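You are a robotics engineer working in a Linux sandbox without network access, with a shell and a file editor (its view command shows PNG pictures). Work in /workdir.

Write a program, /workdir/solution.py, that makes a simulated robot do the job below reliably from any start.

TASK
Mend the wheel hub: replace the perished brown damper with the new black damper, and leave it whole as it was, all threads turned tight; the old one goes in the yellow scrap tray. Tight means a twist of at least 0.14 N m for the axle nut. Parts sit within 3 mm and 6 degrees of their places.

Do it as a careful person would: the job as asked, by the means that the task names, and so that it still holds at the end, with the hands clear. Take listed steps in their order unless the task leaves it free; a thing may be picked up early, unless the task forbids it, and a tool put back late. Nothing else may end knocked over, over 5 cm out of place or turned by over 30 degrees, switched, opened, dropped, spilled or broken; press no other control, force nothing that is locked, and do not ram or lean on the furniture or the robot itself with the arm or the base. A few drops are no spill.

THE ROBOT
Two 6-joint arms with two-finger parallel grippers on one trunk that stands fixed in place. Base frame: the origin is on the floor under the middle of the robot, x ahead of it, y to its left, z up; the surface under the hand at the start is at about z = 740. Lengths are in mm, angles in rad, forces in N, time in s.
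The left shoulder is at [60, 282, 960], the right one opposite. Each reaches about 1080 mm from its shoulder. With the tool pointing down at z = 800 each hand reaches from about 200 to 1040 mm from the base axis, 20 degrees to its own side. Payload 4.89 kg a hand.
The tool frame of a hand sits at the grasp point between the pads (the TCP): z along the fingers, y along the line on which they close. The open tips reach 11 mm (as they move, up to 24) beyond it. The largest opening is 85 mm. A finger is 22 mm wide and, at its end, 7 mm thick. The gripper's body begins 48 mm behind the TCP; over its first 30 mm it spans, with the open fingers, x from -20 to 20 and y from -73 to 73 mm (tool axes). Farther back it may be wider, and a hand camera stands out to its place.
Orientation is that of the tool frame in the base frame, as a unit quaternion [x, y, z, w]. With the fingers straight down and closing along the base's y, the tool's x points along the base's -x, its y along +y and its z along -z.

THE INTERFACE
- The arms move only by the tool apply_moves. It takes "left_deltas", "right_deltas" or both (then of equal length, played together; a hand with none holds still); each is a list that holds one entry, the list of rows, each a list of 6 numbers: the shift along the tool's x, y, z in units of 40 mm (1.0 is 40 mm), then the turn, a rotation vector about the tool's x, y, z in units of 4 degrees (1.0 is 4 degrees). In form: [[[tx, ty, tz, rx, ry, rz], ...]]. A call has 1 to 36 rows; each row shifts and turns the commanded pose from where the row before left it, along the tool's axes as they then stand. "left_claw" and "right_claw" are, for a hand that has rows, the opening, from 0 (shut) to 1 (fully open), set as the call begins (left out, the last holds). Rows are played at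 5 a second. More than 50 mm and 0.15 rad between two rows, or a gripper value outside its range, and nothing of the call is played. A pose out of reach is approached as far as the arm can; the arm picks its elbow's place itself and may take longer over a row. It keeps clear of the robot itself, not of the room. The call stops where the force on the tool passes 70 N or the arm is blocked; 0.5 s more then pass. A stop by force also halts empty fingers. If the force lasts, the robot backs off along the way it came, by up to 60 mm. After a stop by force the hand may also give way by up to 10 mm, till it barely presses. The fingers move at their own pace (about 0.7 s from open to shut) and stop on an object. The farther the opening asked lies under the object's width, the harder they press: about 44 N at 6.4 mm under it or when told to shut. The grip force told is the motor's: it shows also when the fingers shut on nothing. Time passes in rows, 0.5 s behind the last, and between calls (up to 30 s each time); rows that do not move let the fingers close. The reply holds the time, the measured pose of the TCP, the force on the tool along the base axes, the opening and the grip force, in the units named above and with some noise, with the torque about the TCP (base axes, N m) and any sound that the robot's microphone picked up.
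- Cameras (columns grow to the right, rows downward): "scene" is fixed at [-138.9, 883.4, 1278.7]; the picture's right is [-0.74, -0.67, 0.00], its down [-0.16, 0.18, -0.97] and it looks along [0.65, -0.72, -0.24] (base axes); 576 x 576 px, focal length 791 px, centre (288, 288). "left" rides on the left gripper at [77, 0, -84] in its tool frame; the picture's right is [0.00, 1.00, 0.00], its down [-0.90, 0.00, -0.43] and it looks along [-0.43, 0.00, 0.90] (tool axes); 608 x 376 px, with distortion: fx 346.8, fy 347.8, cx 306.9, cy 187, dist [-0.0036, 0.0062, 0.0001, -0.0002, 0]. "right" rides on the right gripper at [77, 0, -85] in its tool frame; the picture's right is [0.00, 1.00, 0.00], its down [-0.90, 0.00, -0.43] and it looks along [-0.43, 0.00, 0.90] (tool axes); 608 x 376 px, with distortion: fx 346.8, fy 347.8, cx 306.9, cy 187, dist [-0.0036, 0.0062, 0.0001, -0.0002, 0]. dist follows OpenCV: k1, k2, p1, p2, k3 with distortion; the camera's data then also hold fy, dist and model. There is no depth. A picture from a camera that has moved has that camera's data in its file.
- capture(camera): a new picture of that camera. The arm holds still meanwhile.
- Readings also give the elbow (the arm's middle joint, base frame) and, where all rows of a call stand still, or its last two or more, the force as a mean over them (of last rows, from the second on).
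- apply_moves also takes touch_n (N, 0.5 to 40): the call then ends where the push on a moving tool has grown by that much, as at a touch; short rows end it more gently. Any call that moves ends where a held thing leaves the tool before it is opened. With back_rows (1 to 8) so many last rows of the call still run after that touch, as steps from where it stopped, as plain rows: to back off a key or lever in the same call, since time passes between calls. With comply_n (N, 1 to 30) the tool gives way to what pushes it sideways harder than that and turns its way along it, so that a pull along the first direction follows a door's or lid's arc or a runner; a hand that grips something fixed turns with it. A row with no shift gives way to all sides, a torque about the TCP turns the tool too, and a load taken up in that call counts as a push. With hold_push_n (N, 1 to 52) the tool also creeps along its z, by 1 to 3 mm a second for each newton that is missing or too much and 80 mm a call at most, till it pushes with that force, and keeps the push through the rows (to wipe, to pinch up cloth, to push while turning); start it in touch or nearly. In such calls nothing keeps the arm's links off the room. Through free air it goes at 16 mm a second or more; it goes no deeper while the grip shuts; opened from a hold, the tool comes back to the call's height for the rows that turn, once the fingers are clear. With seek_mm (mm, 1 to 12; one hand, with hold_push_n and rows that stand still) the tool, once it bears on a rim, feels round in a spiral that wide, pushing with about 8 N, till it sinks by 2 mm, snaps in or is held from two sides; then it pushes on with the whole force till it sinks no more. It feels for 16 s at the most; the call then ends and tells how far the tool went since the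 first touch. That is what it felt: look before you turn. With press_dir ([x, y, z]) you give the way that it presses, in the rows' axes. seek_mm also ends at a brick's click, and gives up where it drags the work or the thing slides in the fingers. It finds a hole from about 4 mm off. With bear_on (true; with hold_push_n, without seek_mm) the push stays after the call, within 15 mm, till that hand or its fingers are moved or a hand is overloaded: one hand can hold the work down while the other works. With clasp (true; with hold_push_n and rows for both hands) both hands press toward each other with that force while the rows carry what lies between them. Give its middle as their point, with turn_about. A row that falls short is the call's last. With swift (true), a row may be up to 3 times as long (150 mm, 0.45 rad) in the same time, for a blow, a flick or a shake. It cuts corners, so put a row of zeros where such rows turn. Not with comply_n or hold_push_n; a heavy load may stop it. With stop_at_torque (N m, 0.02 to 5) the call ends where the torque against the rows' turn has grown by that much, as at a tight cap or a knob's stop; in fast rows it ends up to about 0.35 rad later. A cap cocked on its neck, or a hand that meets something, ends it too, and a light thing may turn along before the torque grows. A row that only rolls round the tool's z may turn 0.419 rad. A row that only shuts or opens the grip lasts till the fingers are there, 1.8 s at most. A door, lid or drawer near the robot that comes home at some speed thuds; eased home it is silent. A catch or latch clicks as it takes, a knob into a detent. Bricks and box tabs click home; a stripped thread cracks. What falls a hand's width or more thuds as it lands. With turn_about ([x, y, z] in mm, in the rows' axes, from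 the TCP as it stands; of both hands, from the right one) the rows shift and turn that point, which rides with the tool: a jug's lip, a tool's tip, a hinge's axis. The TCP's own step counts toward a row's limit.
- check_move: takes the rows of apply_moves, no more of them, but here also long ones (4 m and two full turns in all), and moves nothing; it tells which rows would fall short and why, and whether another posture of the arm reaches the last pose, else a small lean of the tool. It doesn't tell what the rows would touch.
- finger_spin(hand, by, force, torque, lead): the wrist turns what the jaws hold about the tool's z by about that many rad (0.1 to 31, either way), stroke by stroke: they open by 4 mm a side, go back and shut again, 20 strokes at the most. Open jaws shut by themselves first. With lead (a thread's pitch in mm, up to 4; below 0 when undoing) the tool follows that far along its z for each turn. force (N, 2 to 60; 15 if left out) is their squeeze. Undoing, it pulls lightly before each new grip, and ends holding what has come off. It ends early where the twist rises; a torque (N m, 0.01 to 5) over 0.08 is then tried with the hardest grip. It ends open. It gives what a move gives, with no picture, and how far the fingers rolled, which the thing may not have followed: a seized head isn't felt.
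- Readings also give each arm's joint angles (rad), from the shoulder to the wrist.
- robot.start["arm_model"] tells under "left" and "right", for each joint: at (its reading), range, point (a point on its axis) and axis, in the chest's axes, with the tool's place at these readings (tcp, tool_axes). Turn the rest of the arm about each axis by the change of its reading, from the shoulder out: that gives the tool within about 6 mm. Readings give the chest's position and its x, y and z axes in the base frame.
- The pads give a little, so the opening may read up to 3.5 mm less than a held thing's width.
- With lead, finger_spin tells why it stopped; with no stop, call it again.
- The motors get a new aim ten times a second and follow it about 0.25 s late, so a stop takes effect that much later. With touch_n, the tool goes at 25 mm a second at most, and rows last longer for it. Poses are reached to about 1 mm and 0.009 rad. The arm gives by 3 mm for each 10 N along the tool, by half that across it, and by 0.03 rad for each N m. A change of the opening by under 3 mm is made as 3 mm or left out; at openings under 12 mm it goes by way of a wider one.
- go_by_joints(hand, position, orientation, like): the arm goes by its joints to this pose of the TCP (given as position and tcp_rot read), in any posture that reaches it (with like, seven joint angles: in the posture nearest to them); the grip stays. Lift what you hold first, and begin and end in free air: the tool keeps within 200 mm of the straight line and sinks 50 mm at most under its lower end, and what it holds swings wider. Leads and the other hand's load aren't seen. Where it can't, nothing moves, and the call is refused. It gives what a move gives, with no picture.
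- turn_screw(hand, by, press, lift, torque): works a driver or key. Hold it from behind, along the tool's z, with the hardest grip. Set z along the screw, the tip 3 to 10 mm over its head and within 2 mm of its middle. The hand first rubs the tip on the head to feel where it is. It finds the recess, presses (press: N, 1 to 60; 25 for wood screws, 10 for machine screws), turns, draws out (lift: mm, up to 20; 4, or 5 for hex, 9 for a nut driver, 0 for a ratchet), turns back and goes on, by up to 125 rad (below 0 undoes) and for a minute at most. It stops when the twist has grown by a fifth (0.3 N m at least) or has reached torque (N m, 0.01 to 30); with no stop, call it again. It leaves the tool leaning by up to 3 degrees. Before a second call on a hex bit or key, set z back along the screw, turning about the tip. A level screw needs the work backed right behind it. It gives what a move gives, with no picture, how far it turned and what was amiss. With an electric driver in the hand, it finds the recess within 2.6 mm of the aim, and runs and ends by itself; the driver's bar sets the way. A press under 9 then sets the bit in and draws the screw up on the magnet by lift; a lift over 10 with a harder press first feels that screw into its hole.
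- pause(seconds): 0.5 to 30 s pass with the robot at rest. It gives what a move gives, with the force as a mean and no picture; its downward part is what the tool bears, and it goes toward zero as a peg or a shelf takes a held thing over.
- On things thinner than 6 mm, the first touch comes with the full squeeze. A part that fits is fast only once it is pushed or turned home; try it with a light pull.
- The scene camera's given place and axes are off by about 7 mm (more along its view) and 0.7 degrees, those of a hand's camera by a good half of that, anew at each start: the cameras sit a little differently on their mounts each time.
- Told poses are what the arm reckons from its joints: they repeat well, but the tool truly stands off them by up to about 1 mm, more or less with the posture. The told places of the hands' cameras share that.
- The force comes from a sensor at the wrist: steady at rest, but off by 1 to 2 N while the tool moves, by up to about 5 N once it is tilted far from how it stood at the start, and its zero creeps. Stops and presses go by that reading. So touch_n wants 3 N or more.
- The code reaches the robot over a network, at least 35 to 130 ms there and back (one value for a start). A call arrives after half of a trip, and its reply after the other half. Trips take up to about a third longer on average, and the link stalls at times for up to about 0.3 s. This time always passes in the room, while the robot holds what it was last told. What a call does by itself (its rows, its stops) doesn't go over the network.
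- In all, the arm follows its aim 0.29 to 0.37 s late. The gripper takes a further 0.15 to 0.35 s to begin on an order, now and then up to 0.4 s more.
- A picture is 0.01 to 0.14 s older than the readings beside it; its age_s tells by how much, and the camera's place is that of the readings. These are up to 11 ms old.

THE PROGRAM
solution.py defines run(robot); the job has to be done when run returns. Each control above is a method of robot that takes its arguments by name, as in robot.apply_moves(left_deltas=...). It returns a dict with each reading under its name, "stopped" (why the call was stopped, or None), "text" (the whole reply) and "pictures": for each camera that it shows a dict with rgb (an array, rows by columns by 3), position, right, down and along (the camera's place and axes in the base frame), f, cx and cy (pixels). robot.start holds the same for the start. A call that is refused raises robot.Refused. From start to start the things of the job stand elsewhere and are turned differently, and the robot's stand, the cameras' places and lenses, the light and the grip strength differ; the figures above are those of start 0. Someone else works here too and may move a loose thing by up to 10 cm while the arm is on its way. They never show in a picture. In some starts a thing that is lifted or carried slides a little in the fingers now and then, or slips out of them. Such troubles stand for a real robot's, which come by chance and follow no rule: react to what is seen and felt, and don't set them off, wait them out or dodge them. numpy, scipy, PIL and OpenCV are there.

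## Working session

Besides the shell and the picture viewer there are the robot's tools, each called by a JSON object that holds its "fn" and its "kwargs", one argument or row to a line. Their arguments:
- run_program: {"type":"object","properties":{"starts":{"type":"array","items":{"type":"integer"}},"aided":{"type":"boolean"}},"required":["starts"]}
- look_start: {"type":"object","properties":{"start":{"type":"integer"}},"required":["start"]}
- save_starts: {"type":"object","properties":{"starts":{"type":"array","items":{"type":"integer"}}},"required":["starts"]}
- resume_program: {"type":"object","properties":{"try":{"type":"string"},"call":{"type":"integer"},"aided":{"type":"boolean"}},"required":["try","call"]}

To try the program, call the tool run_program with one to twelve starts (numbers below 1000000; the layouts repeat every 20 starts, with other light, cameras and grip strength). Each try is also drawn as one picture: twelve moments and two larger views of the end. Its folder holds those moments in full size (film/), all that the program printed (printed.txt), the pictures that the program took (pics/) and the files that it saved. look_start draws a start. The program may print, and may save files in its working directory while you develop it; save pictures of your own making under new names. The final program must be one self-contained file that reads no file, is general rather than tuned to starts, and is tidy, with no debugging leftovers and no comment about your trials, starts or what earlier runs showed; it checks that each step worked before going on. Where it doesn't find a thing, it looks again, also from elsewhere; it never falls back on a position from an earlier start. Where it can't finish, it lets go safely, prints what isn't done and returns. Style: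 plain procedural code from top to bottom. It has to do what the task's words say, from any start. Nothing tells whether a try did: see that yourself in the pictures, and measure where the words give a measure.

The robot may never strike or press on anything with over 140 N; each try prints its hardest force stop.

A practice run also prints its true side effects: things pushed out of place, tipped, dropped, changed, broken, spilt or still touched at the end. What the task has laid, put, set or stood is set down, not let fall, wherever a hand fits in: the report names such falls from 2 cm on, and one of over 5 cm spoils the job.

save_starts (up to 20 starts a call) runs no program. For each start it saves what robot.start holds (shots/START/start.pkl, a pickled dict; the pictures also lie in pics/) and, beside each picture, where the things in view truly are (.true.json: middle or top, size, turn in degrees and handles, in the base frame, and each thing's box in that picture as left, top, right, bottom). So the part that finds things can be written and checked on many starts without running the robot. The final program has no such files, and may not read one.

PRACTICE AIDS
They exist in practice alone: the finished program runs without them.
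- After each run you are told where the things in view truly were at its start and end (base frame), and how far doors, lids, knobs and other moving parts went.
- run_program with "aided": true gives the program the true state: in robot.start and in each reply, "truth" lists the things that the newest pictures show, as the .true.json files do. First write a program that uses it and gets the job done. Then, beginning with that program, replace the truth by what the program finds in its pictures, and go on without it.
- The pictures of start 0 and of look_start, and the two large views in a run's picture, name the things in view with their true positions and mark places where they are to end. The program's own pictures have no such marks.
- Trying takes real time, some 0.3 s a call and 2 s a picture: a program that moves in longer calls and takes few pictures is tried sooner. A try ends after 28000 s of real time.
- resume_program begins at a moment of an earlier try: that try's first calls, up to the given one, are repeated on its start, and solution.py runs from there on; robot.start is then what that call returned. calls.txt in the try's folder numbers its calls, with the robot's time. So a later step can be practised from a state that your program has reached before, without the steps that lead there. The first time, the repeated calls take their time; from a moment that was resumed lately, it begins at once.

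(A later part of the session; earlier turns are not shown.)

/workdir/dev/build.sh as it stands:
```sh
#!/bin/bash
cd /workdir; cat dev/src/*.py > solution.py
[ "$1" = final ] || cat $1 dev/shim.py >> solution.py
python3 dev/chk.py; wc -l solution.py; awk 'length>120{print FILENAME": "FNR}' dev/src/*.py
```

```bash
cd /workdir; sed -n 60,110p solution.py; sed -n 184,285p solution.py; sed -n 515,636p solution.py
```

```text
letdowns = []           # the places at which a lost thing seemed to lie but did not


# ---------------------------------------------------------------- geometry

def turn_by(degrees):
    return Rotation.from_rotvec(np.radians(degrees)).as_matrix()


def turn_of(axes):
    return np.degrees(Rotation.from_matrix(axes).as_rotvec())


def wrap(angle, period=360):
    return (angle + period / 2) % period - period / 2


def yaw_of(axes):
    """How far the axes are turned about the vertical."""
    return np.degrees(np.arctan2(axes[1, 0] - axes[0, 1], axes[0, 0] + axes[1, 1]))


def tilt_of(axes):
    return np.degrees(np.arccos(np.clip(axes[2, 2], -1, 1)))


def at_height(place, z):
    return np.array([place[0], place[1], z], float)


def apart(a, b):
    """The level distance between places."""
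    return np.linalg.norm(np.asarray(a)[..., :2] - np.asarray(b)[..., :2], axis=-1)


def grid(middle, reach, step):
    """A level square of places around the middle."""
    line = np.arange(-reach, reach + 1, step)
    return middle + np.stack(np.meshgrid(line, line, [0.0], indexing='ij'), -1)[:, :, 0]


def tool(hand='left'):
    return np.array(now[hand + '_position'], float), Rotation.from_quat(now[hand + '_tcp_rot']).as_matrix()


def tip(opening):
    """How far the finger tips reach beyond the TCP."""
    return 11 + 57.15 * (np.sqrt(1 - (opening / 114.3 - 0.103) ** 2) - 0.767)


# ---------------------------------------------------------------- shapes of the things


def hub_steps():
    """The hub as it now stands: round steps, each with its radius and the height of its top."""
    steps = [(70, BENCH + 68), (62, HUB_FACE), (6.5, AXLE_TOP)]
    return steps + ([(76, SPROCKET - 2.5), (21, SPROCKET + 18.5)] if 'carrier' in mounted else [])


def bolts():
    """The places of the bolt heads in the corners of the hub's plate, and on the sprocket while it sits on the hub."""
    circles = [('hub', 107, PLATE)] + [('carrier', 46, SPROCKET)] * ('carrier' in mounted)
    return [at_height(place, z) for name, radius, z in circles
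            for place in ring(radius, 4, known[name][0], 45 + yaw_of(known[name][1]))]


def pockets():
    """The poses of the four dampers in the hub."""
    hub, axes = known['hub']
    turns = [turn_by(UP * angle) @ axes for angle in range(0, 360, 90)]
    return [(at_height(hub, THINGS['old damper']['seat']) + POCKET_RADIUS * each[:, 0], each) for each in turns]


def post(radius, middle, foot, top):
    """The corners of an upright cylinder."""
    return np.array([[x, y, z] for x, y in ring(radius, 24, middle) for z in (foot, top)])


def in_leaflet(points):
    """Which points lie in or under the leaflet that slopes up behind the hub, or near the wall behind that."""
    x, y, z = np.moveaxis(points - known['hub'][0], -1, 0)
    return (x - z > LEAFLET) & (y > -230) | (x > 2.5 * LEAFLET)


def home(name):
    """The pose of the thing when it sits in the hub."""
    place, axes = known['pocket' if 'damper' in name and 'pocket' in known else 'hub']
    return at_height(place, THINGS[name].get('seat', BENCH)), axes


def inside(name, places, half):
    """Which places lie within a rectangle that is centred on the named thing and turned like it."""
    return name in known and np.all(np.abs((places - known[name][0]) @ known[name][1])[..., :2] < half, axis=-1)


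def past_tray_wall(place, points):
    """Which points lie in the tray's wall or on its other side from the place."""
    if inside('tray', place, (63, 53)):
        return ~inside('tray', points, (61, 51)) & (points[:, 2] < BENCH + 36)
    return inside('tray', points, (68, 58)) & (points[:, 2] < BENCH + 36)


def levels(name, place):
    """The heights at which the thing can rest at this place."""
    if name == 'tray':
        return [BENCH]
    seat, distance = THINGS[name]['seat'], apart(place, known['hub'][0])
    if distance < 72 and apart(place, home(name)[0]) < 8:
        return {'nut': [seat, (seat + THREAD_START) / 2, THREAD_START], 'carrier': [seat, seat + 8, seat + 17],
                'old damper': [seat, seat + 8, HUB_FACE], 'new damper': [seat, seat + 8, HUB_FACE]}.get(name, [seat])
    if distance < 72:
        return [SPROCKET] if 'carrier' in mounted else [HUB_FACE, HUB_FACE + 10]
    if inside('tray', place, (62, 52)):
        return [TRAY_FLOOR]
    return [PLATE] if inside('hub', place, (90, 90)) else [BENCH]


def middle_of(name, pose):
    return pose[0] + pose[1][:, 2] * THINGS[name]['height'] / 2


def lowest(name, pose):
    """The height of the thing's lowest point."""
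    return pose[0][2] + min((SHAPES[name]['edges'][:, :3] @ pose[1][2]).min(), 0)


def lying(name, axes, place):
    """The pose in which the thing, turned like this, has its middle over the place and rests on it."""
    z = place[2] - lowest(name, (np.zeros(3), axes))
    return at_height(place - axes[:, 2] * THINGS[name]['height'] / 2, z), axes


def resting_poses(name, place):
    """Every way in which the thing may lie at this place.

    A fallen thing may be toppled; a damper may also lean in its pocket, and the carrier against the hub."""
    step = 2 if THINGS[name]['size'] > 100 else 10
    ways = [turn_by(UP * yaw) for yaw in range(0, max(THINGS[name]['repeat'], 1), step)]
    if name in fallen and apart(place, known['hub'][0]) > 8:
        ways += [turn_by(UP * yaw) @ Rotation.from_euler('zxy', way, degrees=True).as_matrix()
                 for way in TOPPLED.get(name, []) for yaw in range(0, 360, 10)]
    poses = [lying(name, axes, at_height(place, z)) for z in levels(name, place) for axes in ways]
    if name in fallen and 'damper' in name and apart(place, home(name)[0]) < 8:
        seat, axes = home(name)
        poses += [lying(name, axes @ turn_by([0, tilt, 0]), seat + UP * 4) for tilt in (-44, -25, 25, 44)]
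    out = at_height(place - known['hub'][0], 0)
    if name in fallen and name == 'carrier' and 110 < np.linalg.norm(out) < 170:
        on_hub = turn_by(22.5 * np.cross(UP, out) / np.linalg.norm(out))
        poses += [(at_height(place - 25 * on_hub[:, 2], BENCH + 13.5), on_hub @ axes) for axes in ways]
    return poses


# ---------------------------------------------------------------- pictures


# ---------------------------------------------------------------- moving the hand

def pointing(yaw, pitch=0.0):
    """The tool's axes with the fingers down, pitched about the line on which they close, then turned."""
    return turn_by(UP * yaw) @ turn_by([0, pitch, 0]) @ DOWN


def wrist_angle(place, axes):
    """Where the left wrist's last joint stands, within its range of 170 each way, at this pose of the tool."""
    x, y = place[:2] - ARM_AXIS
    return wrap(yaw_of(axes @ DOWN) + np.degrees(np.arctan2(-y, x) - np.arcsin(134 / max(np.hypot(x, y), 150))))


def leaning(place):
    """The outward lean that the tool needs to reach a far place; none for a near one."""
    out = at_height(place[:2] - ARM_AXIS, 0)
    angle = np.degrees(np.arcsin(np.clip((np.linalg.norm(out) - 890) / 242, 0, 0.7)))
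    return turn_by(angle * np.cross(out, UP) / np.linalg.norm(out))


def play(robot, rows, opening=None, hand='left', **options):
    """Plays the rows; tells whether they all ran."""
    if opening is not None:
        options[hand + '_claw'] = float(min(opening / 85, 1))
    rows = np.array(rows, float).tolist()
    for first in range(0, len(rows), 36):
        now.update(robot.apply_moves(**{hand + '_deltas': [rows[first:first + 36]]}, **options))
        if now['stopped']:
            return False
    return True


def grip(robot, opening):
    play(robot, np.zeros((1, 6)), opening)


def holding(width):
    return now['left_finger_force'] > 8 and abs(now['left_gripper_width'] - width) < 5


def shift(robot, way, step=45, hand='left', **options):
    count = max(int(np.ceil(np.linalg.norm(way) / step)), 1)
    return play(robot, [[*(way @ tool(hand)[1] / count / 40), 0, 0, 0]] * count, hand=hand, **options)


def roll(robot, angle, step=22, **options):
    """Turns the hand about its fingers, anticlockwise as seen from above."""
    count = max(int(np.ceil(abs(angle) / step)), 1)
    return play(robot, [[0, 0, 0, 0, 0, -angle / count / 4]] * count, **options)


def rows_to(place, axes, step, turn_step):
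    """The rows that take the tool straight to a pose, turning it the way round that its wrist allows."""
    start, before = tool()
    yaws = yaw_of(before @ DOWN), yaw_of(axes @ DOWN)
    tilts = [turn_of(turn_by(-UP * yaw) @ each @ DOWN) for yaw, each in zip(yaws, (before, axes))]
    by_wrist = wrist_angle(place, axes) - wrist_angle(start, before)
    swing = by_wrist + wrap(yaws[1] - yaws[0] - by_wrist)
    turn = abs(swing) + np.linalg.norm(tilts[1] - tilts[0])
    count = int(np.ceil(max(np.linalg.norm(place - start) / step, turn / turn_step, 1)))
    rows = []
    for part in np.arange(1, count + 1) / count:
        after = turn_by(UP * (yaws[0] + swing * part)) @ turn_by(tilts[0] + (tilts[1] - tilts[0]) * part) @ DOWN
        rows.append([*((place - start) @ before / count / 40), *(turn_of(before.T @ after) / 4)])
        before = after
    return np.array(rows).tolist()


def move(robot, place, axes, step=45, **options):
    return play(robot, rows_to(place, axes, step, 8), **options)


def can_reach(robot, place, axes):
    """Whether the arm can bring the tool to this pose: the last row of the way there must not fall short."""
    rows = rows_to(place, axes, 200, 60)
    return f' {len(rows)} (row' not in robot.check_move(left_deltas=[rows])['text']


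def aim(robot, place, axes, **options):
    """Moves the tool to a pose and trims what it misses it by."""
    for _ in range(3):
        if not move(robot, place, axes, 20, **options) or apart(tool()[0], place) < 0.6:
            return


def rise(robot, height, step=45):
    return tool()[0][2] > height - 2 or shift(robot, UP * (height - tool()[0][2]), step)


def is_at(place, axes):
    return np.linalg.norm(tool()[0] - place) < 1.5 and np.linalg.norm(turn_of(tool()[1].T @ axes)) < 1.5


def travel(robot, place, axes, opening, **options):
    """Takes the empty hand to a pose, over everything unless it is nearly there; tells whether it got there."""
    start, before = tool()
    if np.linalg.norm(((place - start) @ before)[:2]) > 20 or np.linalg.norm(turn_of(before.T @ axes)) > 20:
        if not (rise(robot, TRAVEL) and move(robot, at_height(place, max(place[2], TRAVEL)), axes, opening=opening)):
            return False
    ready = is_at(place, axes) and abs(now['left_gripper_width'] - opening) < 3
    return ready or move(robot, place, axes, opening=opening, **options)


# ---------------------------------------------------------------- finding things

def picture(robot):
    return prepare(robot.capture(camera='left')['pictures']['left'])


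def overview(robot, place, height=OVERVIEW):
    """A picture from high over the place, or from as near to it as the arm reaches with ease."""
    farthest = known['hub'][0][0] + LEAFLET if 'hub' in known else np.inf
    out = np.array([min(place[0] + 30, farthest), place[1]]) - ARM_AXIS
    out *= np.clip(np.linalg.norm(out), 330, 775) / np.linalg.norm(out)
    opening = None if now['left_finger_force'] > 8 else 85
    rise(robot, min(height, OVERVIEW))
    move(robot, at_height(ARM_AXIS + out, height), pointing(0, 15), opening=opening)
    return picture(robot)
```

```bash
cd /workdir; sed -n 700,1110p solution.py
```

```text
    raise RuntimeError('no brown damper was seen in the hub')


def free_spot(robot, name, first=None):
    """A place on the bare bench with room for the thing and the fingers, by choice at this offset from the hub.

    With no offset given, it also leaves the hand room to pitch: it lies well off the robot, the hub and the edges."""
    hub, spare = known['hub'][0], 0 if first else 40
    room = max(THINGS[name]['size'] / 2, THINGS[name]['width'] / 2 + 22)
    for offset in filter(None, (first, (-140, -170), (-170, 40), (-60, -340), (-60, 320))):
        wish = hub + at_height(offset, 0)
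        places = grid(wish, 180, 3)
        bare = cv2.medianBlur((shows(overview(robot, wish), 'green', places) > 0.5).astype(np.uint8), 3)
        clear = 3 * cv2.distanceTransform(np.pad(bare, 1), cv2.DIST_L2, 5)[1:-1, 1:-1]
        ahead = places[..., 0] - hub[0]
        clear *= np.min([apart(places, hub) - 122, LEAFLET - ahead, FRONT_EDGE + ahead], 0) > room + spare
        clear *= (apart(places, ARM_AXIS) > 300 + 3 * spare) & (apart(places, ARM_AXIS) < 880) & (clear > 0.85 * room)
        merit = 10 * np.minimum(clear, room) + 3 * np.clip(clear - room, 0, spare) - apart(places, wish)
        if clear.any():
            return places.reshape(-1, 3)[merit.argmax()]
    raise RuntimeError('there is no free place for the ' + name)


def perched(pic, name, pose):
    """The thing's pose near this one if it rests on something unknown, after how sure that is.

    The carrier's teeth and holes show only when tilt and turn are both right, so these are sought by turns."""
    thing, spread, other = THINGS[name], (3, 3, 2, 6, 6, 6), pose
    for scale, least in ((1, 0), (0.5, -8), (0.5, -8))[:3 if name == 'carrier' else 1]:
        middle = middle_of(name, other)
        ray = camera(pic)[0] - middle
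        tilts = [turn_by([x, y, 0]) @ other[1] for x, y in [(0, 0), *ring(12 * scale, 6), *ring(26 * scale, 10)]]
        poses = [(middle + ray * lift / ray[2] - axes[:, 2] * thing['height'] / 2, axes)
                 for lift in range(least, least + 20, 4) for axes in tilts]
        score, other = match(pic, name, poses, 7, spread)
        if name == 'carrier':
            poses = [(other[0], other[1] @ turn_by(UP * yaw)) for yaw in range(0, thing['repeat'], 2)]
            score, other = match(pic, name, poses, 4, spread)
    differs = middle_of(name, other)[2] > middle_of(name, pose)[2] + 2.5 or tilt_of(other[1] @ pose[1].T) > 7
    return (score - 0.07) * (differs or name == 'carrier'), other


def seen_at(pic, name, place, reach):
    """The thing's pose within reach of the place, after how sure it is."""
    score, pose = match(pic, name, resting_poses(name, place), reach)
    if name == 'carrier' and name in fallen and 0.25 * SURE < score < SURE and apart(place, known['hub'][0]) > 72:
        return max((score, pose), perched(pic, name, pose), key=lambda entry: entry[0])
    return score, pose


def patches(pic, name):
    """The places down on the bench at which a wide picture shows a patch of the thing's colour and size."""
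    hub, thing = known['hub'][0], THINGS[name]
    places = grid(at_height(camera(pic)[0] + [60, 0, 0], BENCH + 0.7 * thing['height']), 420, 3)
    mask = sample(unexplained(pic, name), project(pic, places))
    spots = cv2.GaussianBlur(mask, (0, 0), thing['size'] / 12) - cv2.GaussianBlur(mask, (0, 0), thing['size'] / 3)
    near = (apart(places, hub) < 300) & (places[..., 0] > hub[0] - 200) & (name in fallen)
    spots *= near | (cv2.GaussianBlur(shows(pic, 'bare', places), (0, 0), 8 + thing['size'] / 6) > 0.2)
    spots *= ~in_leaflet(places + UP * 20) & (apart(places, ARM_AXIS) < 1080)
    spots *= (apart(places, hub) > 74) & (apart(places, hub + [0, 40, 0]) < 510)
    peaks = (spots > 0.15) & (spots == cv2.dilate(spots, np.ones((thing['size'] // 3,) * 2)))
    return places[peaks][np.argsort(-spots[peaks])[:8]]


def doubts(place):
    """How often a thing has been sought in vain at this place."""
    return sum(apart(place, other) < 16 for other in letdowns)


def sightings(pic, name, patience):
    """The places at which a wide picture may show the thing, the likeliest first.

    The hub's own holes and teeth look like toppled parts, so such a likeness counts there only with some patience."""
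    hub = known['hub'][0]
    found = [seen_at(pic, name, place, 8 + THINGS[name]['size'] / 5) for place in patches(pic, name)]
    if name in fallen and apart(camera(pic)[0], hub) < 150:
        found += [seen_at(pic, name, home(name)[0], 0)]
        for place in ring(52, 10, hub):
            score, pose = seen_at(pic, name, at_height(place, BENCH), 21)
            if patience or score > 0.8 * SURE and abs(pose[1][2, 2]) > 0.7:
                found.append((score, pose))
    likely = []
    for score, pose in sorted(found, key=lambda entry: -entry[0]):
        place = middle_of(name, pose)
        if score > 0.6 * SURE and doubts(place) <= patience and all(apart(place, other) > 15 for other in likely):
            likely.append(place)
    return likely[:3]


def search(robot, name, patience=0):
    """Looks over the bench from one place after another; yields each pose of the thing that a second view bears out."""
    hub = known['hub'][0]
    offsets = ((-70, -170), (-40, 200), (-170, 0), (60, -300), (-170, -330), (-150, 330), (40, 20), (-40, 450))
    places = [hub + at_height(offset, 0) for offset in offsets]
    if name in known:
        places = sorted([known[name][0]] + places, key=lambda place: apart(place, known[name][0]))
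    for over in places:
        pic = overview(robot, over)
        for place in sightings(pic, name, patience):
            aside = turn_by(UP * 70 * patience) @ [0, 60 if place[1] > hub[1] else -60, 0]
            score, pose = seen_at(overview(robot, place + aside), name, place, 6 + THINGS[name]['size'] / 6)
            if score > SURE * (0.6 if name in fallen else 0.85):
                yield pose
                letdowns.append(place)


def find(robot, name):
    missing.add(name)
    for patience in (0, 1):
        for pose in search(robot, name, patience):
            known[name] = pose
            missing.discard(name)
            return
    raise RuntimeError('the ' + name + ' was not found')


# ---------------------------------------------------------------- picking up

def crowding(name, tcp, axes, width, pic=None):
    """How badly the open hand at this pose would meet the hub, the other things, or what else the picture shows."""
    end, half, hub = tip(width), width / 2 + 6, known['hub'][0]
    tips = np.array([[x, side * (half + y), end] for x in (-12, 0, 12) for y in (0, 8, 15) for side in (-1, 1)])
    body = [[x, y, end - 42] for x in (-21, 0, 21) for y in (-74, -60, -45, 45, 60, 74)]
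    body += [[x, y, -46] for x in (-21, 0, 21) for y in range(-40, 41, 10)]
    body += [[x, y, -80] for x in (55, 70, 90) for y in (-20, 0, 20)]
    body += [[x, y, z] for radius, z in ((38, -85), (42, -110)) for x, y in ring(radius, 12)]
    wrist = [[x, y, z] for radius, z in ((45, -135), (55, -170), (65, -205), (65, -270)) for x, y in ring(radius, 12)]
    points = tcp + np.vstack([tips, body, wrist]) @ axes.T
    blocks = [(hub, radius, top) for radius, top in hub_steps()] + [(bolt, 5, bolt[2] + 6) for bolt in bolts()]
    blocks += [(known[other][0], THINGS[other]['size'] / 2, known[other][0][2] + THINGS[other]['height'])
               for other in THINGS.keys() & known.keys() - mounted - {name, 'tray'}]
    hits = [(apart(points, middle) < radius + 3) & (points[:, 2] < top) for middle, radius, top in blocks]
    hits += [in_leaflet(points), past_tray_wall(tcp + end * axes[:, 2], points)]
    met = sum(hit.any() + 4 * hit[len(tips):].any() + 10 * hit[-len(wrist):].any() for hit in hits)
    if pic is None or lowest(name, known[name]) > BENCH + 2:
        return 3 * met
    under = points * [1, 1, 0] + UP * BENCH
    taken = (shows(pic, 'seen', under) - shows(pic, 'bare', under)) * (points[:, 2] < BENCH + 22)
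    return 3 * met + 6 * max(taken[:len(tips)].mean() - 0.15, 0) + taken[len(tips):].max()


def righting(name, up):
    """The pitch that brings a thing with this up in the tool's axes nearest to upright, and the tilt that is left.

    A thing that leans only a little rights itself."""
    pitch = wrap(np.degrees(np.arctan2(up[0], -up[2])) - 30, 180 if name in REVERSIBLE else 360) + 30
    pitch *= abs(pitch) > 25 and abs(up[1]) < 0.7
    return np.clip(pitch, *PITCH_RANGE), abs(pitch - np.clip(pitch, *PITCH_RANGE))


def grip_point(name, ahead, width, axes):
    """Where the TCP goes to grip the thing with the tool turned like this, its finger tips just off the ground."""
    thing, (place, own) = THINGS[name], known[name]
    tips = place + own @ [ahead, 0, thing['bite'] + 4 if tilt_of(own) < 45 else thing['height'] / 2] + 4 * axes[:, 2]
    slope = axes[2, 0] + 1e-6
    lack = max(lowest(name, known[name]) + 0.6 + 11 * abs(slope) + (width / 2 + 13) * abs(axes[2, 1]) - tips[2], 0)
    slide = np.clip(lack / slope, -8, 8) * (abs(slope) > 0.2)
    return tips + slide * axes[:, 0] + UP * (lack - slide * slope) - tip(width) * axes[:, 2]


def grip_options(name, blocked):
    """The ways to grip a thing, in its own axes: the tool's turn, its shift, the width, and how awkward that is.

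    A toppled thing cannot be righted in a grip across its faces, but it can be taken out of a corner."""
    thing = THINGS[name]
    if 'damper' in name:
        options = [(180, 8, 50, 0), (0, 8, 50, 0.8), (90, 0, 23, 2), (-90, 0, 23, 2)]
    elif name == 'nut':
        options = [(turn, 0, 19, 0) if turn % 60 else (turn, 0, 22, 1) for turn in range(0, 360, 30)]
    else:
        options = [(turn, 0, thing['width'], 0) for turn in range(0, 360, 15)]
    across_faces = [(turn_by([turn, 0, 0]), 0, thing['height'], 4) for turn in (90, -90) if blocked]
    return [(pointing(turn), *rest) for turn, *rest in options] + across_faces


def best_grip(robot, name, pic=None, shunned=()):
    """The tool's pose and the width for taking the thing as it lies, and whether it can be fitted in that grip."""
    (place, own), grips = known[name], []
    for turn, ahead, width, awkward in grip_options(name, len(shunned) > 0):
        across = own @ turn[:, 1]
        if abs(across[2]) > 0.9:
            continue
        level = np.cross(UP, across) / np.hypot(*across[:2])
        for pitch in (0,) if name in mounted else (0, 20, 40) if pic is None else (0, 20, 40, -35, -50):
            axes = leaning(place) @ np.c_[level, across, np.cross(level, across)] @ turn_by([0, pitch, 0])
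            tcp = grip_point(name, ahead, width, axes)
            fits = width == THINGS[name]['width'] and tilt_of(axes @ DOWN) < 3 and tilt_of(own) < 3
            if name == 'new damper':
                fits = fits and abs(wrist_angle(home(name)[0], home(name)[1] @ turn)) < 160
            cost = awkward + 1.5 * (not fits) + abs(yaw_of(axes @ DOWN)) / 200 + abs(pitch) / 60
            cost += 20 * across[2] ** 2 + (name != 'old damper') * righting(name, own[:, 2] @ axes)[1] / 20
            cost += 20 * (abs(wrist_angle(tcp, axes)) > 164 - abs(pitch) / 2) + crowding(name, tcp, axes, width, pic)
            cost += sum(2 * (np.trace(axes.T @ other) > 2.7) + (abs(across @ other[:, 1]) > 0.9) for other in shunned)
            grips.append((cost, tcp, axes, width, fits))
    grips = [entry[1:] for entry in sorted(grips, key=lambda entry: entry[0])[:12]]
    return next((each for each in grips if can_reach(robot, *each[:2])), grips[0])


def note(name, pose):
    """Notes where the thing is, and whether it sits in the hub."""
    (place, axes), (seat, seat_axes), repeat = pose, home(name), THINGS[name]['repeat']
    known[name] = pose
    mounted.discard(name)
    if apart(place, seat) < 3.5 and tilt_of(axes) < 6:
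        known[name] = at_height(seat, place[2]), axes
        turned = name in KEYED and abs(wrap(yaw_of(axes) - yaw_of(seat_axes), repeat)) > 5
        if name == 'nut' or (place[2] < seat[2] + 3 and not turned):
            mounted.add(name)


def hover(robot, name, tcp, axes, width):
    """Brings the open hand to just before a grip; by touch where the thing may have fallen into a narrow place."""
    care = dict(touch_n=12) if name in fallen else {}
    return travel(robot, tcp - axes[:, 2] * min(70, TRAVEL - tcp[2]), axes, width + 12, **care)


def stands_free(pic, name, pose):
    """Whether the picture shows bare bench all round the thing."""
    place, axes = pose
    around = post(0.6 * THINGS[name]['size'] + 3, middle_of(name, pose), BENCH, BENCH)
    around = around[~hidden((around - place) @ axes, (camera(pic)[0] - place) @ axes, SHAPES[name]['solids'])]
    return (shows(pic, 'seen', around) - shows(pic, 'bare', around)).sum() < 7


def by_its_slot(pic, name, pose):
    """The pose of a damper that lies on its side, turned round if the picture shows its slot at the other end."""
    place, axes = pose
    side = 11.5 * np.sign(axes[2, 0])
    marks = place + np.array([[[side, y, z] for y in (-10, 0, 10)] for z in (3, 23)]) @ axes.T
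    foot, top = np.abs(np.diff(np.log(shows(pic, 'image', marks) + 6), axis=1)).sum(2).min(1)
    return pose if top >= foot else (place + THINGS[name]['height'] * axes[:, 2], axes @ turn_by([180, 0, 0]))


def look_closely(robot, name):
    """Looks at the thing from just over where it should be; gives the picture if it is there."""
    if not hover(robot, name, *best_grip(robot, name)[:3]):
        return None
    pic = picture(robot)
    score, pose = seen_at(pic, name, middle_of(name, known[name]), 4 if name in mounted else 14)
    if apart(middle_of(name, pose), known['hub'][0]) > 8:
        if name in fallen and score > 0.3 * SURE and not stands_free(pic, name, pose):
            score, pose = max((score, pose), perched(pic, name, pose), key=lambda entry: entry[0])
        rival = LOOK_ALIKES.get(name)
        if rival and rival not in mounted and seen_at(pic, rival, middle_of(name, pose), 6)[0] > score + 0.05:
            return None
    if score < (0.75 * SURE if name in mounted | fallen else SURE):
        return None
    note(name, by_its_slot(pic, name, pose) if 'damper' in name and abs(pose[1][2, 0]) > 0.8 else pose)
    return pic


def locate(robot, name):
    """Ends with the open hand over the thing, and gives the picture that shows it there."""
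    doubted = name in fallen and doubts(middle_of(name, known[name])) > 1
    pic = None if name in missing or doubted else look_closely(robot, name)
    if pic is not None:
        return pic
    if name in mounted:
        mounted.discard(name)
        fallen.add(name)
    missing.add(name)
    for patience in (0, 1, 4):
        for pose in search(robot, name, patience):
            note(name, pose)
            pic = look_closely(robot, name)
            if pic is not None:
                missing.discard(name)
                return pic
        fallen.add(name)
    raise RuntimeError('the ' + name + ' was not found')


def take(robot, name, tcp, axes, width, fits):
    """Grips the thing. Gives its pose in the tool's frame and the grip's kind, or None.

    The washer is so thin that the finger tips first feel their way down to its foot."""
    before = tcp - axes[:, 2] * min(THINGS[name]['height'] + 8, 30)
    tips = tcp + tip(width) * axes[:, 2]
    if past_tray_wall(tips, tips + np.outer([-1, 1], (width / 2 + 6) * axes[:, 1])).any():
        return None
    if not (hover(robot, name, tcp, axes, width) and (name in fallen or move(robot, before, axes, 20))):
        return None
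    aim(robot, tcp, axes, touch_n=6)
    if now['stopped']:
        shift(robot, UP * 1.5)
    if tool()[0][2] - tcp[2] > 0.6 * (THINGS[name]['height'] - THINGS[name]['bite']) + 1:
        return None
    place, own = known[name]
    if fits and name not in mounted:
        score, (place, own) = match(picture(robot), name, [known[name]], 2)
        if score < 0.7 * SURE or apart(place, known[name][0]) > 3:
            return None
    if name == 'washer' and tilt_of(axes @ DOWN) < 3:
        shift(robot, -UP * (1.8 if name in mounted else 5), 0.6, touch_n=4)
    grip(robot, 0)
    if not holding(width):
        letdowns.append(middle_of(name, known[name]))
        grip(robot, width + 12)
        return None
    letdowns.clear()
    if fits:
        fallen.discard(name)
    tcp, axes = tool()
    off_middle = (middle_of(name, (place, own)) - tcp) @ axes[:, 1]
    return dict(place=(place - tcp) @ axes - [0, off_middle, 0], axes=axes.T @ own, width=width, fits=fits)


# ---------------------------------------------------------------- carrying and setting down

def held_pose(held):
    tcp, axes = tool()
    return tcp + axes @ held['place'], axes @ held['axes']


def hand_for(held, place, own):
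    """The tool's pose that gives the held thing this pose."""
    axes = own @ held['axes'].T
    return place - axes @ held['place'], axes


def still_held(robot, name, held):
    """Whether the thing is still in the fingers; if not, it is to be looked for, first of all under the hand."""
    if holding(held['width']):
        return True
    print(f'The {name} has slipped out of the fingers.')
    known[name] = at_height(tool()[0], BENCH), np.eye(3)
    fallen.add(name)
    missing.add(name)
    grip(robot, held['width'] + 12)
    return False


def carry(robot, name, held, place, own):
    """Lifts the held thing clear and brings its foot to a place; tells whether it is still held.

    A damper stays low where its way does not lead past the axle, and is then turned away from the hub."""
    (start, before), (tcp, axes), hub = tool(), hand_for(held, *lying(name, own, place)), known['hub'][0]
    start = start - 40 * before[:, 2] * (tilt_of(before @ DOWN) > 10)
    low = 'damper' in name and held['fits'] and ((np.array([start, tcp]) - hub) @ home(name)[1][:, 0] > 40).all()
    height = (HUB_FACE + 24 if low else AXLE_TOP + 16) + tcp[2] - place[2]
    inward = apart(start, hub) > apart(tcp, hub)
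    up, over = at_height(start, height), at_height(tcp, height)
    unturned = leaning(over) @ pointing(yaw_of(before @ DOWN))
    turning = [(up, axes, 30) if inward else (over, unturned, 30)] if low else []
    mounted.discard(name)
    for goal, turned, step in [(start, before, 20), (up, before, 20), *turning, (over, axes, 30), (tcp, axes, 40)]:
        if not is_at(goal, turned):
            move(robot, goal, turned, step)
        if not still_held(robot, name, held):
            return False
    return True


def check_grip(robot, name, held):
    """Looks whether the thing has slid in the fingers, and notes how it sits now."""
    pic, (place, own), (tcp, axes) = picture(robot), held_pose(held), tool()
    squash = np.array([1, now['left_gripper_width'] / 52 if 'damper' in name else 1, 1])
    steady, unmoved = match(pic, name, [(place, own * squash)], 0)
    turns = range(-12, 13, 2) if THINGS[name]['repeat'] else [0]
    score, pose = match(pic, name, [(place - UP * sag, turn_by(UP * turn) @ own * squash)
                                    for sag in (0, 3, 6, 9) for turn in turns], 6, (3, 3, 3, 1, 1, 5))
    if steady > score - 0.06 and apart(unmoved[0], place) < 1.5:
        score, pose = steady, unmoved
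    if score > 0.7 * SURE:
        change = pose[1] / squash @ own.T
        if tilt_of(change) < 3:
            change = turn_by(UP * yaw_of(change) * bool(THINGS[name]['repeat']))
        held.update(place=(pose[0] - tcp) @ axes, axes=axes.T @ change @ own)


def let_go(robot, name, held, level):
    pose = held_pose(held)
    yaw = yaw_of(pose[1]) if THINGS[name]['repeat'] else 0
    known[name] = at_height(middle_of(name, pose), level), turn_by(UP * yaw)
    grip(robot, held['width'] + 12)
    shift(robot, UP * 40, 20)


def lower(robot, name, held, level):
    """Lowers the held thing until it bears on something; gives how far it then is over the level."""
    force = 10 if name == 'carrier' or level > PLATE else 4
    shift(robot, UP * (level - 6 - lowest(name, held_pose(held))), 3 if level > BENCH else 1.5, touch_n=force)
    return lowest(name, held_pose(held)) - level


def put_down(robot, name, held, spot):
    """Sets the held thing on the bench, as nearly upright as the hand can pitch."""
    best, ways = righting(name, held['axes'][:, 2])[0], []
    for pitch in {best, 0}:
        for yaw in range(-150, 181, 30):
            own = pointing(yaw, pitch) @ held['axes']
            hand = hand_for(held, *lying(name, own, spot))
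            ways.append((crowding(name, *hand, held['width']) + abs(yaw) / 200 + 10 * (pitch != best), own, hand))
    for _, own, hand in sorted(ways, key=lambda way: way[0]):
        if can_reach(robot, *hand):
            if not carry(robot, name, held, spot + UP * (20 if held['fits'] else 45), own):
                return
            gap = lower(robot, name, held, BENCH)
            if not still_held(robot, name, held):
                return
            if gap < 16:
                let_go(robot, name, held, BENCH)
                return
            shift(robot, UP * 80, 20)
    raise RuntimeError('the ' + name + ' cannot be set down')


def tray_is_there(robot):
    place, axes = known['tray']
    poses = [(place, turn_by(UP * turn) @ axes) for turn in range(-6, 7, 2)]
    return match(picture(robot), 'tray', poses, 10)[0] > 0.85 * SURE
```

```bash
cd /workdir; sed -n 1110,1340p solution.py; cat dev/shim.py; cat dev/sub.py; cat dev/x_spot.py
```

```text
    return match(picture(robot), 'tray', poses, 10)[0] > 0.85 * SURE


def put_in_tray(robot, name, held):
    """Sets the held thing on the tray's floor, following the tray if it is moved; tells whether the hand is free."""
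    for _ in range(4):
        place, axes = known['tray']
        own = leaning(place) @ pointing(wrap(yaw_of(axes) + 90, 180)) @ held['axes']
        if not carry(robot, name, held, at_height(place, BENCH + 60), own):
            return True
        low = tray_is_there(robot) and lower(robot, name, held, TRAY_FLOOR) < 15
        if not still_held(robot, name, held):
            return True
        if low and tray_is_there(robot):
            let_go(robot, name, held, TRAY_FLOOR)
            return True
        find(robot, 'tray')
    return False


def put_in_hub(robot, name, held):
    """Slides the held thing onto the axle or into its pocket; tells whether the hand is free."""
    (seat, axes), repeat = home(name), THINGS[name]['repeat']
    mouth = AXLE_TOP if name in STACK else HUB_FACE
    level = THREAD_START if name == 'nut' else seat[2]
    yaw, hand_yaw = yaw_of(held_pose(held)[1]), yaw_of(axes @ held['axes'].T @ DOWN)
    own = turn_by(UP * (yaw_of(axes) + wrap(hand_yaw, repeat) - hand_yaw if name in KEYED else yaw))
    for _ in range(3):
        if not carry(robot, name, held, at_height(seat, mouth + (16 if name in STACK else 24)), own):
            return True
        check_grip(robot, name, held)
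        aim(robot, *hand_for(held, at_height(seat, mouth + 5), own), touch_n=6)
        if lower(robot, name, held, level) > 4 and holding(held['width']):
            feel_home(robot, name, held, level)
        if not still_held(robot, name, held):
            return True
        if held_pose(held)[0][2] < level + 4:
            let_go(robot, name, held, level)
            note(name, (at_height(seat, level), known[name][1]))
            return True
    return False


def feel_home(robot, name, held, level):
    """Feels for the way in with a thing that has come to bear too high."""
    if name == 'carrier' and held_pose(held)[0][2] < level + 24:
        for angle in (6, -12, 18, -24, 12):
            roll(robot, angle, 1, hold_push_n=10)
            if held_pose(held)[0][2] < level + 4 or not holding(held['width']):
                return
    else:
        play(robot, np.zeros((3, 6)), hold_push_n=12, seek_mm=5)
        if holding(held['width']) and held_pose(held)[0][2] > level + 4:
            shift(robot, UP * 4)
            lower(robot, name, held, level)


# ---------------------------------------------------------------- the axle nut

def grip_nut(robot, yaw, foot):
    """Grips the nut on the axle across its flats."""
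    nut = THINGS['nut']
    tcp = at_height(known['hub'][0], foot + nut['bite'] + tip(nut['width']) + 0.4)
    if now['left_gripper_width'] < 28:
        grip(robot, 30)
    roll(robot, wrist_angle(tcp, pointing(yaw)) - wrist_angle(*tool()))
    aim(robot, tcp, pointing(yaw))
    grip(robot, 0)
    if not holding(nut['width']):
        raise RuntimeError('the nut is not between the fingers')


def stroke_range(flats):
    """The lowest yaw at which the hand fits flats at this yaw, and how far the wrist can turn up from it."""
    zero = wrist_angle(known['hub'][0], pointing(0))
    low = flats + 60 * np.ceil((-163 - zero - flats) / 60)
    return low, 60 * np.floor((164 - zero - low) / 60)


def pulls_free(robot):
    """Whether the nut follows a light pull, once the hand has given way to any side load on it."""
    shift(robot, 0.2 * at_height(now['left_wrist_force'], 0))
    return shift(robot, UP * 6, 2, touch_n=6) and now['left_wrist_force'][2] > -4


def unscrew(robot):
    """Turns the nut off its thread, stroke by stroke, and ends holding it."""
    foot = known['nut'][0][2]
    if foot < THINGS['nut']['seat'] + 1:
        roll(robot, 8, 1)
    low, span = stroke_range(yaw_of(tool()[1] @ DOWN))
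    for _ in range(16):
        if foot > THREAD_START - 1.2 and (pulls_free(robot) or not holding(THINGS['nut']['width'])):
            return
        grip_nut(robot, low, foot)
        roll(robot, span)
        foot = min(foot + LEAD * span / 360, THREAD_START)
    raise RuntimeError('the nut does not come off')


def start_thread(robot):
    """Turns the nut back and then forward under a light push until it holds; gives how far it has gone on."""
    low, span = stroke_range(yaw_of(known['nut'][1]) + 30)
    for _ in range(5):
        grip_nut(robot, low + span - 120, THREAD_START)
        roll(robot, 120, 8, hold_push_n=4)
        roll(robot, -240, 8, hold_push_n=4)
        if not pulls_free(robot):
            return 240
        shift(robot, -UP * 8, 2, touch_n=5)
    raise RuntimeError('the nut does not catch its thread')


def twist_borne(robot):
    """Tries the nut with the fingers, a degree at a time; gives the twist that it bore, in N m."""
    locate(robot, 'nut')
    rest = now['left_moment'][2]
    grip_nut(robot, wrap(yaw_of(known['nut'][1]) + 30, 60) - 0.5, known['nut'][0][2])
    twist = 0
    for _ in range(10):
        roll(robot, -1)
        twist = max(twist, now['left_moment'][2] - rest)
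        if twist > TWIST:
            break
    grip(robot, 31)
    return twist


def tighten(robot):
    """Runs the nut down in long strokes while it is sure to be loose, then turns it tight and tries it."""
    turned = start_thread(robot)
    low, span = stroke_range(yaw_of(tool()[1] @ DOWN))
    loose = 360 * ((THREAD_START - THINGS['nut']['seat']) / LEAD - 0.8)
    while turned + 60 < loose:
        angle = min(span, 60 * ((loose - turned) // 60))
        grip_nut(robot, low + span, THREAD_START - LEAD * turned / 360)
        roll(robot, -angle)
        turned += angle
    foot = THREAD_START - LEAD * turned / 360
    for _ in range(5):
        grip_nut(robot, wrap(yaw_of(tool()[1] @ DOWN), 60), foot)
        now.update(robot.finger_spin(hand='left', by=12, force=30, lead=LEAD, torque=TWIST))
        shift(robot, UP * 30, 15)
        twist, foot = twist_borne(robot), known['nut'][0][2]
        if twist > 0.85 * TWIST:
            if foot > THINGS['nut']['seat'] + 2:
                raise RuntimeError('the nut is tight but stands too high')
            print(f'The nut bears a twist of {twist:.2f} N m.')
            return
    raise RuntimeError('the nut does not come tight')


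# ---------------------------------------------------------------- the job

def has_arrived(name, goal):
    place = middle_of(name, known[name])
    if goal == 'bench':
        return apart(place, known['hub'][0]) > 110 + THINGS[name]['size'] / 2 and tilt_of(known[name][1]) < 3
    return inside('tray', place, (58, 48)) if goal == 'tray' else name in mounted


def bring(robot, name, goal):
    """Brings the thing to the bench, the tray or the hub, and goes on until a picture shows it there.

    A thing that lies toppled or badly for the hand is first stood on a free place. One that seems to have dropped
    into the hub is felt for there, and one that has dropped into the tray is taken up again and set down."""
    shunned, spots = [], {'bench': free_spot(robot, name, STACK[name])} if goal == 'bench' else {}
    dropped = False
    for attempt in range(20):
        if goal == 'tray' and name in fallen:
            find(robot, 'tray')
        pic = locate(robot, name)
        if has_arrived(name, goal) and (not dropped or goal == 'tray' and attempt > 2):
            if dropped:
                print('The old damper stays as it fell into the tray: the fingers cannot get at it.')
            fallen.discard(name)
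            return
        tcp, axes, width, fits = best_grip(robot, name, pic, shunned)
        stop = goal if goal == 'tray' or fits else 'aside'
        upright = tilt_of(known[name][1]) < 3
        if stop == 'aside' and (stop not in spots or upright and apart(spots[stop], tcp) < 25):
            spots[stop] = free_spot(robot, name)
            continue
        held = take(robot, name, tcp, axes, width, fits)
        if held is None:
            shunned.append(axes)
            shift(robot, -40 * tool()[1][:, 2], 20)
            continue
        if name == 'nut' and name in mounted and goal == 'bench':
            unscrew(robot)
        if name in mounted and goal == 'hub':
            grip(robot, width + 12)
        elif stop in spots:
            put_down(robot, name, held, spots[stop])
        elif not (put_in_tray if goal == 'tray' else put_in_hub)(robot, name, held):
            put_down(robot, name, held, free_spot(robot, name))
        dropped = goal != 'bench' and name in missing
        shunned.clear()
    raise RuntimeError('the ' + name + ' does not get to the ' + goal)


def stand_clear(robot):
    """Opens the hand, after setting down whatever it holds, and takes it up out of the way."""
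    if now['left_finger_force'] > 8 and now['left_gripper_width'] > 5:
        shift(robot, UP * (BENCH - tool()[0][2]), 5, touch_n=8)
        grip(robot, now['left_gripper_width'] + 12)
    rise(robot, OVERVIEW, 30)


def run(robot):
    for memory in (now, known, mounted, fallen, missing, letdowns):
        memory.clear()
    mount[:] = 0
    now.update(robot.start)
    steps = [('find the hub', find_hub, ())]
    steps += [('find the ' + name, find, (name,)) for name in ('new damper', 'tray')]
    steps += [('take off the ' + name, bring, (name, 'bench')) for name in STACK]
    steps += [('find the old damper', find_pocket, ())]
    steps += [('put the old damper in the tray', bring, ('old damper', 'tray'))]
    steps += [('fit the ' + name, bring, (name, 'hub')) for name in ['new damper', *reversed(STACK)]]
    steps += [('tighten the nut', tighten, ())]
    try:
        shift(robot, [430, -520, 1180] - tool('right')[0], hand='right')
        while steps:
            _, step, arguments = steps[0]
            step(robot, *arguments)
            steps.pop(0)
        print('The hub is mended.')
    except (RuntimeError, ValueError, cv2.error, robot.Refused) as trouble:
        print(f'Stopped: {trouble}. Not done: {", ".join(step[0] for step in steps)}.')
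    stand_clear(robot)


# ---- dev shim
import pickle, sys, traceback, time as _time
_FULL={'nut':'axle nut','washer':'thick washer','spacer':'axle spacer','cover':'dust cover','carrier':'sprocket carrier','old damper':'perished brown damper','new damper':'black damper','tray':'yellow scrap tray'}
_LOG=[]; _F=[]; _EV=[]
def _w(s):
    _F[0].write('%6.1f %s\n'%(now.get('t',0),s)); _F[0].flush()
def _stack():
    f=sys._getframe(2); o=[]; nm=''
    while f and f.f_code.co_name!='run':
        if not f.f_code.co_name.startswith('_') and f.f_code.co_name not in('play','picture','<lambda>'):
            o.append(f.f_code.co_name)
            if isinstance(f.f_locals.get('name'),str): nm=f.f_locals['name']
        f=f.f_back
    return '>'.join(o[::-1]),nm
def _tr(n):
    L=[t for t in now.get('truth') or [] if t['name']==_FULL.get(n)]
    return 'T%s z%s y%.0f t%.0f'%(L[0]['centre'][:2],L[0]['foot_top_z'][0],L[0]['yaw'],L[0]['tilt']) if L else 'T-'
class _R:
    def __init__(s,r): s.r=r; s.start=r.start; s.Refused=r.Refused
    def __getattr__(s,k):
        def _call(**kw):
            st,nm=_stack(); r=getattr(s.r,k)(**kw)
            if k=='check_move':
                if 'short' in r['text']: _w('CHECK %s %s'%(st,r['text'][22:90]))
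            elif k=='capture':
                now['truth']=r.get('truth')
                _LOG.append(dict(tag=st+' '+nm,name=nm,p=tool()[0],R=tool()[1],w=now['left_gripper_width'],truth=r.get('truth'),t=now['t'],mount=mount.copy(),known=dict(known),mounted=set(mounted),fallen=set(fallen)))
                pickle.dump(_LOG,open('log.pkl','wb')); _w('PIC %d %s %s'%(len(_LOG)-1,st,nm))
            else:
                now.update(r); p,R=tool()
                ex='; '.join(l for l in r['text'].split('\n') if not l.startswith(('left_','right_','chest','t:','left joints','right joints')))
                _w('%s [%s] p%s y%.0f w%.1f g%.0f F%s Mz%.2f %s %s'%(st,nm,p.round(1),yaw_of(R@DOWN),r['left_gripper_width'],r['left_finger_force'],r['left_wrist_force'],r['left_moment'][2],_tr(nm or 'nut'),ex[:200]))
                if 'left the tool' in (r['stopped'] or ''): _EV.append('%.0f SLIP %s %s %s'%(now['t'],nm,(p-known['hub'][0]).round(),_tr(nm)))
            return r
        return _call
def _wrapf(n,fmt):
    f=globals()[n]
    def _g(*a,**k):
        t0=_time.process_time(); r=f(*a,**k); s=fmt(a,r,sys._getframe(1).f_code.co_name)
        if s: _w('   %s %s (%.1fs)'%(n,s,_time.process_time()-t0))
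        return r
    globals()[n]=_g
def _fm(a,r,c): return c not in('seen_at','sightings') and '%s %.2f %s y%.1f t%.1f %s'%(a[1],r[0],r[1][0].round(1),yaw_of(r[1][1]),tilt_of(r[1][1]),_tr(a[1]))
def _ev(n):
    f=globals()[n]
    def _g(*a,**k):
        _EV.append('%.0f %s %s'%(now['t'],n,a[1] if len(a)>1 else '')); return f(*a,**k)
    globals()[n]=_g
_wrapf('match',_fm); _wrapf('seen_at',_fm)
_wrapf('sightings',lambda a,r,c:'%s %s'%(a[1],np.round(r).tolist())); _wrapf('hub_in',lambda a,r,c:'%.3f %s'%r)
_wrapf('calibrate',lambda a,r,c:'%s %s %s'%(r,known.get('hub',[0])[0],mount.round(2))); _wrapf('free_spot',lambda a,r,c:'%s %s'%(a[1],(r-known['hub'][0]).round()))
_wrapf('twist_borne',lambda a,r,c:_EV.append('twist %.2f'%r) or '%.2f'%r)
for _n in ('feel_home',):
    if _n in globals(): _ev(_n)
_run=run
def run(robot):
    _F[:]=[open('log.txt','w')]; _LOG.clear(); _EV.clear()
    try: _run(_R(robot))
    except Exception: print(traceback.format_exc()[-900 if sys.exc_info()[0] is not RuntimeError else -50:])
    print('t',now['t'],'; '.join(_EV)[-600:])
def sub(p,*pairs):
    p='/workdir/dev/src/'+p; s=open(p).read()
    for a,b in zip(pairs[::2],pairs[1::2]):
        if isinstance(a,tuple):
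            i=s.index(a[0]); j=s.index(a[1],i) if a[1] else len(s); s=s[:i]+b+s[j:]
        else:
            assert s.count(a)==1,(p,a,s.count(a)); s=s.replace(a,b)
    open(p,'w').write(s)
# ---- practice only: where the spare spots fall
def run(robot):
    now.update(robot.start)
    shift(robot, [430, -520, 1180] - tool('right')[0], hand='right')
    find_hub(robot); find(robot,'new damper'); find(robot,'tray')
    s=free_spot(robot,'new damper'); print('spot',(s-known['hub'][0]).round(),now['t'])
    pic=locate(robot,'new damper'); g=best_grip(robot,'new damper',pic); h=take(robot,'new damper',*g)
    put_down(robot,'new damper',h,s); pic=locate(robot,'new damper'); print(g[2:],best_grip(robot,'new damper',pic)[2:])
```

```bash
cd /workdir; cp solution.py dev/final_v5.py; rm -rf dev/src_v5; cp -r dev/src dev/src_v5; dev/build.sh; cat dev/x_drop.py; cat dev/x_slip3.py; cat dev/lg.py
```

```text
1402 solution.py
# ---- practice only: drop things on purpose and recover them
def _drop(robot,name,rng):
    global righting
    pic=locate(robot,name); keep=righting; wild=rng.random()<(.5 if name=='nut' else 0)
    if wild and name not in mounted and (name=='cover' or rng.random()<.3): righting=lambda n,up:(0,0 if up[0]<-.3 else 70)
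    held=take(robot,name,pic,[]); righting=keep
    if held is None: shift(robot,UP*40); return False
    hub=known['hub'][0]; w=np.array(STACK.get(name,(-110,-150)),float); w*=(rng.uniform(150,220) if wild else rng.uniform(12,120))/np.linalg.norm(w)
    mounted.discard(name); rise(robot,TRAVEL)
    move(robot,at_height(hub[:2]+w,TRAVEL-7*(not wild)),pointing(90*np.sign(w[1]) if wild else 0,rng.uniform(45,78) if wild else 0))
    if wild and np.linalg.norm(w)>150: shift(robot,-UP*90)
    grip(robot,held['width']+20); still_held(robot,name,held); return True
def run(robot):
    for memory in (now, known, mounted, fallen, missing): memory.clear()
    mount[:]=0; missing.add('new damper'); now.update(robot.start)
    rng=np.random.default_rng(int(np.asarray(now['pictures']['left']['rgb']).sum()))
    shift(robot, [430, -520, 1180] - tool('right')[0], hand='right'); find_hub(robot); find(robot,'new damper'); find(robot,'tray')
    def trial(name,goal,n):
        for _ in range(n):
            t=now['t']
            try:
                if not _drop(robot,name,rng): continue
                t=now['t']; overview(robot,known[name][0]); a=_tr(name); c=len(_LOG); a=' '.join(a.split(' ')[-3::2])
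                bring(robot,name,goal); print('%.0f'%t,name[:3],'#%d'%c,a,'>','%.0fs'%(now['t']-t),_tr(name).split(' ')[-1],end=' | ')
            except RuntimeError as e: print('%.0f'%t,'#%d'%c,a,'FAIL',e,end=' | '); stand_clear(robot); known.pop(name); break
            finally:
                if 'damper' in name: STACK.pop(name,None)
    for name in list(STACK):
        bring(robot,name,'bench'); trial(name,'bench',{'carrier':0,'washer':2,'cover':2}.get(name,4))
    find_pocket(robot); _EV.clear()
# ---- practice only: let the carrier go on its level way, once in each direction
_move=move; _RNG={}
def move(robot, place, axes, step=45, **options):
    f=sys._getframe(1)
    if f.f_code.co_name=='carry':
        rng=_RNG.setdefault('r',np.random.default_rng(int(np.asarray(robot.start['pictures']['left']['rgb']).sum())))
        n,held=f.f_locals['name'],f.f_locals['held']; key=(n,'pocket' in known)
        if n=='carrier' and key not in _RNG and apart(place,tool()[0])>150:
            _RNG[key]=1
            rows=rows_to(place,axes,step,8); k=rng.integers(2,7)
            if play(robot,rows[:k]):
                play(robot,rows[k:k+2]+[[0]*6]*2,held['width']+12)
                _EV.append('%.0f DROP %s %s'%(now['t'],n[:3],(tool()[0]-known['hub'][0]).round().astype(int).tolist()))
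            return False
    return _move(robot,place,axes,step,**options)
import sys,re
# lg.py run t0 t1 [regex] : compact log
d,t0,t1=sys.argv[1],float(sys.argv[2]),float(sys.argv[3]); rx=sys.argv[4] if len(sys.argv)>4 else '.'
for l in open('/workdir/runs/%s/log.txt'%d):
    try: t=float(l.split()[0])
    except: continue
    if t0<=t<=t1 and re.search(rx,l):
        l=re.sub(r'stopped in row (\d+) \(left hand\): ',r'!\1 ',l).replace('the force on the tool changed by as','touch#').split('#')[0]
        l=l.replace('bring>','').replace('locate>','').replace('trial>','').replace('.0,',',').replace('.0]',']').replace('.0 ',' ').replace(', ',',')
        l=re.sub(r' \[[a-z ]*\]','',l); print(re.sub(r' +',' ',l).strip()[:190])
```

{"fn": "run_program", "kwargs": {
  "starts": [409],
  "aided": true
}}

```text
start 409: the program ran to its end; ended at 575 s after 386 calls; force stops 0; side effects: none; picture: runs/033_start409/film.png
truly, at the start (base frame, mm): black damper middle [591.0, -185.0, 753.0], turned 173.0 degrees; black damper middle [749.0, 5.0, 815.0], turned -180.0 degrees; sprocket carrier middle [787.0, 5.0, 836.0], turned -90.0 degrees; dust cover middle [787.0, 5.0, 867.0], turned -90.0 degrees; axle spacer middle [787.0, 5.0, 882.0], turned -90.0 degrees; thick washer middle [787.0, 5.0, 893.0], turned -90.0 degrees; axle nut middle [787.0, 5.0, 900.0], turned -90.0 degrees; perished brown damper middle [787.0, -33.0, 815.0], turned -90.0 degrees; hub scrap top [795.0, -181.0, 744.0], turned 44.0 degrees; ribbed board middle [647.0, 205.0, 748.0], turned -90.0 degrees
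truly, at the end (base frame, mm): black damper middle [787.0, -33.0, 815.0], turned -90.0 degrees; black damper middle [749.0, 5.0, 815.0], turned -180.0 degrees; sprocket carrier middle [786.0, 5.0, 836.0], turned -90.0 degrees; dust cover middle [787.0, 5.0, 867.0], turned -92.0 degrees; axle spacer middle [787.0, 5.0, 882.0], turned -91.0 degrees; thick washer middle [787.0, 5.0, 893.0], turned -91.0 degrees; axle nut middle [787.0, 5.0, 900.0], turned 11.0 degrees; perished brown damper middle [796.0, -182.0, 757.0], turned 136.0 degrees; hub scrap top [795.0, -181.0, 744.0], turned 44.0 degrees; leaflet middle [1005.0, 92.0, 873.0], turned -87.0 degrees; yellow scrap tray middle [795.0, -181.0, 757.0], turned 44.0 degrees; ribbed board middle [647.0, 205.0, 748.0], turned -90.0 degrees
The nut bears a twist of 0.28 N m.
The hub is mended.
t 574.9 twist 0.28
```

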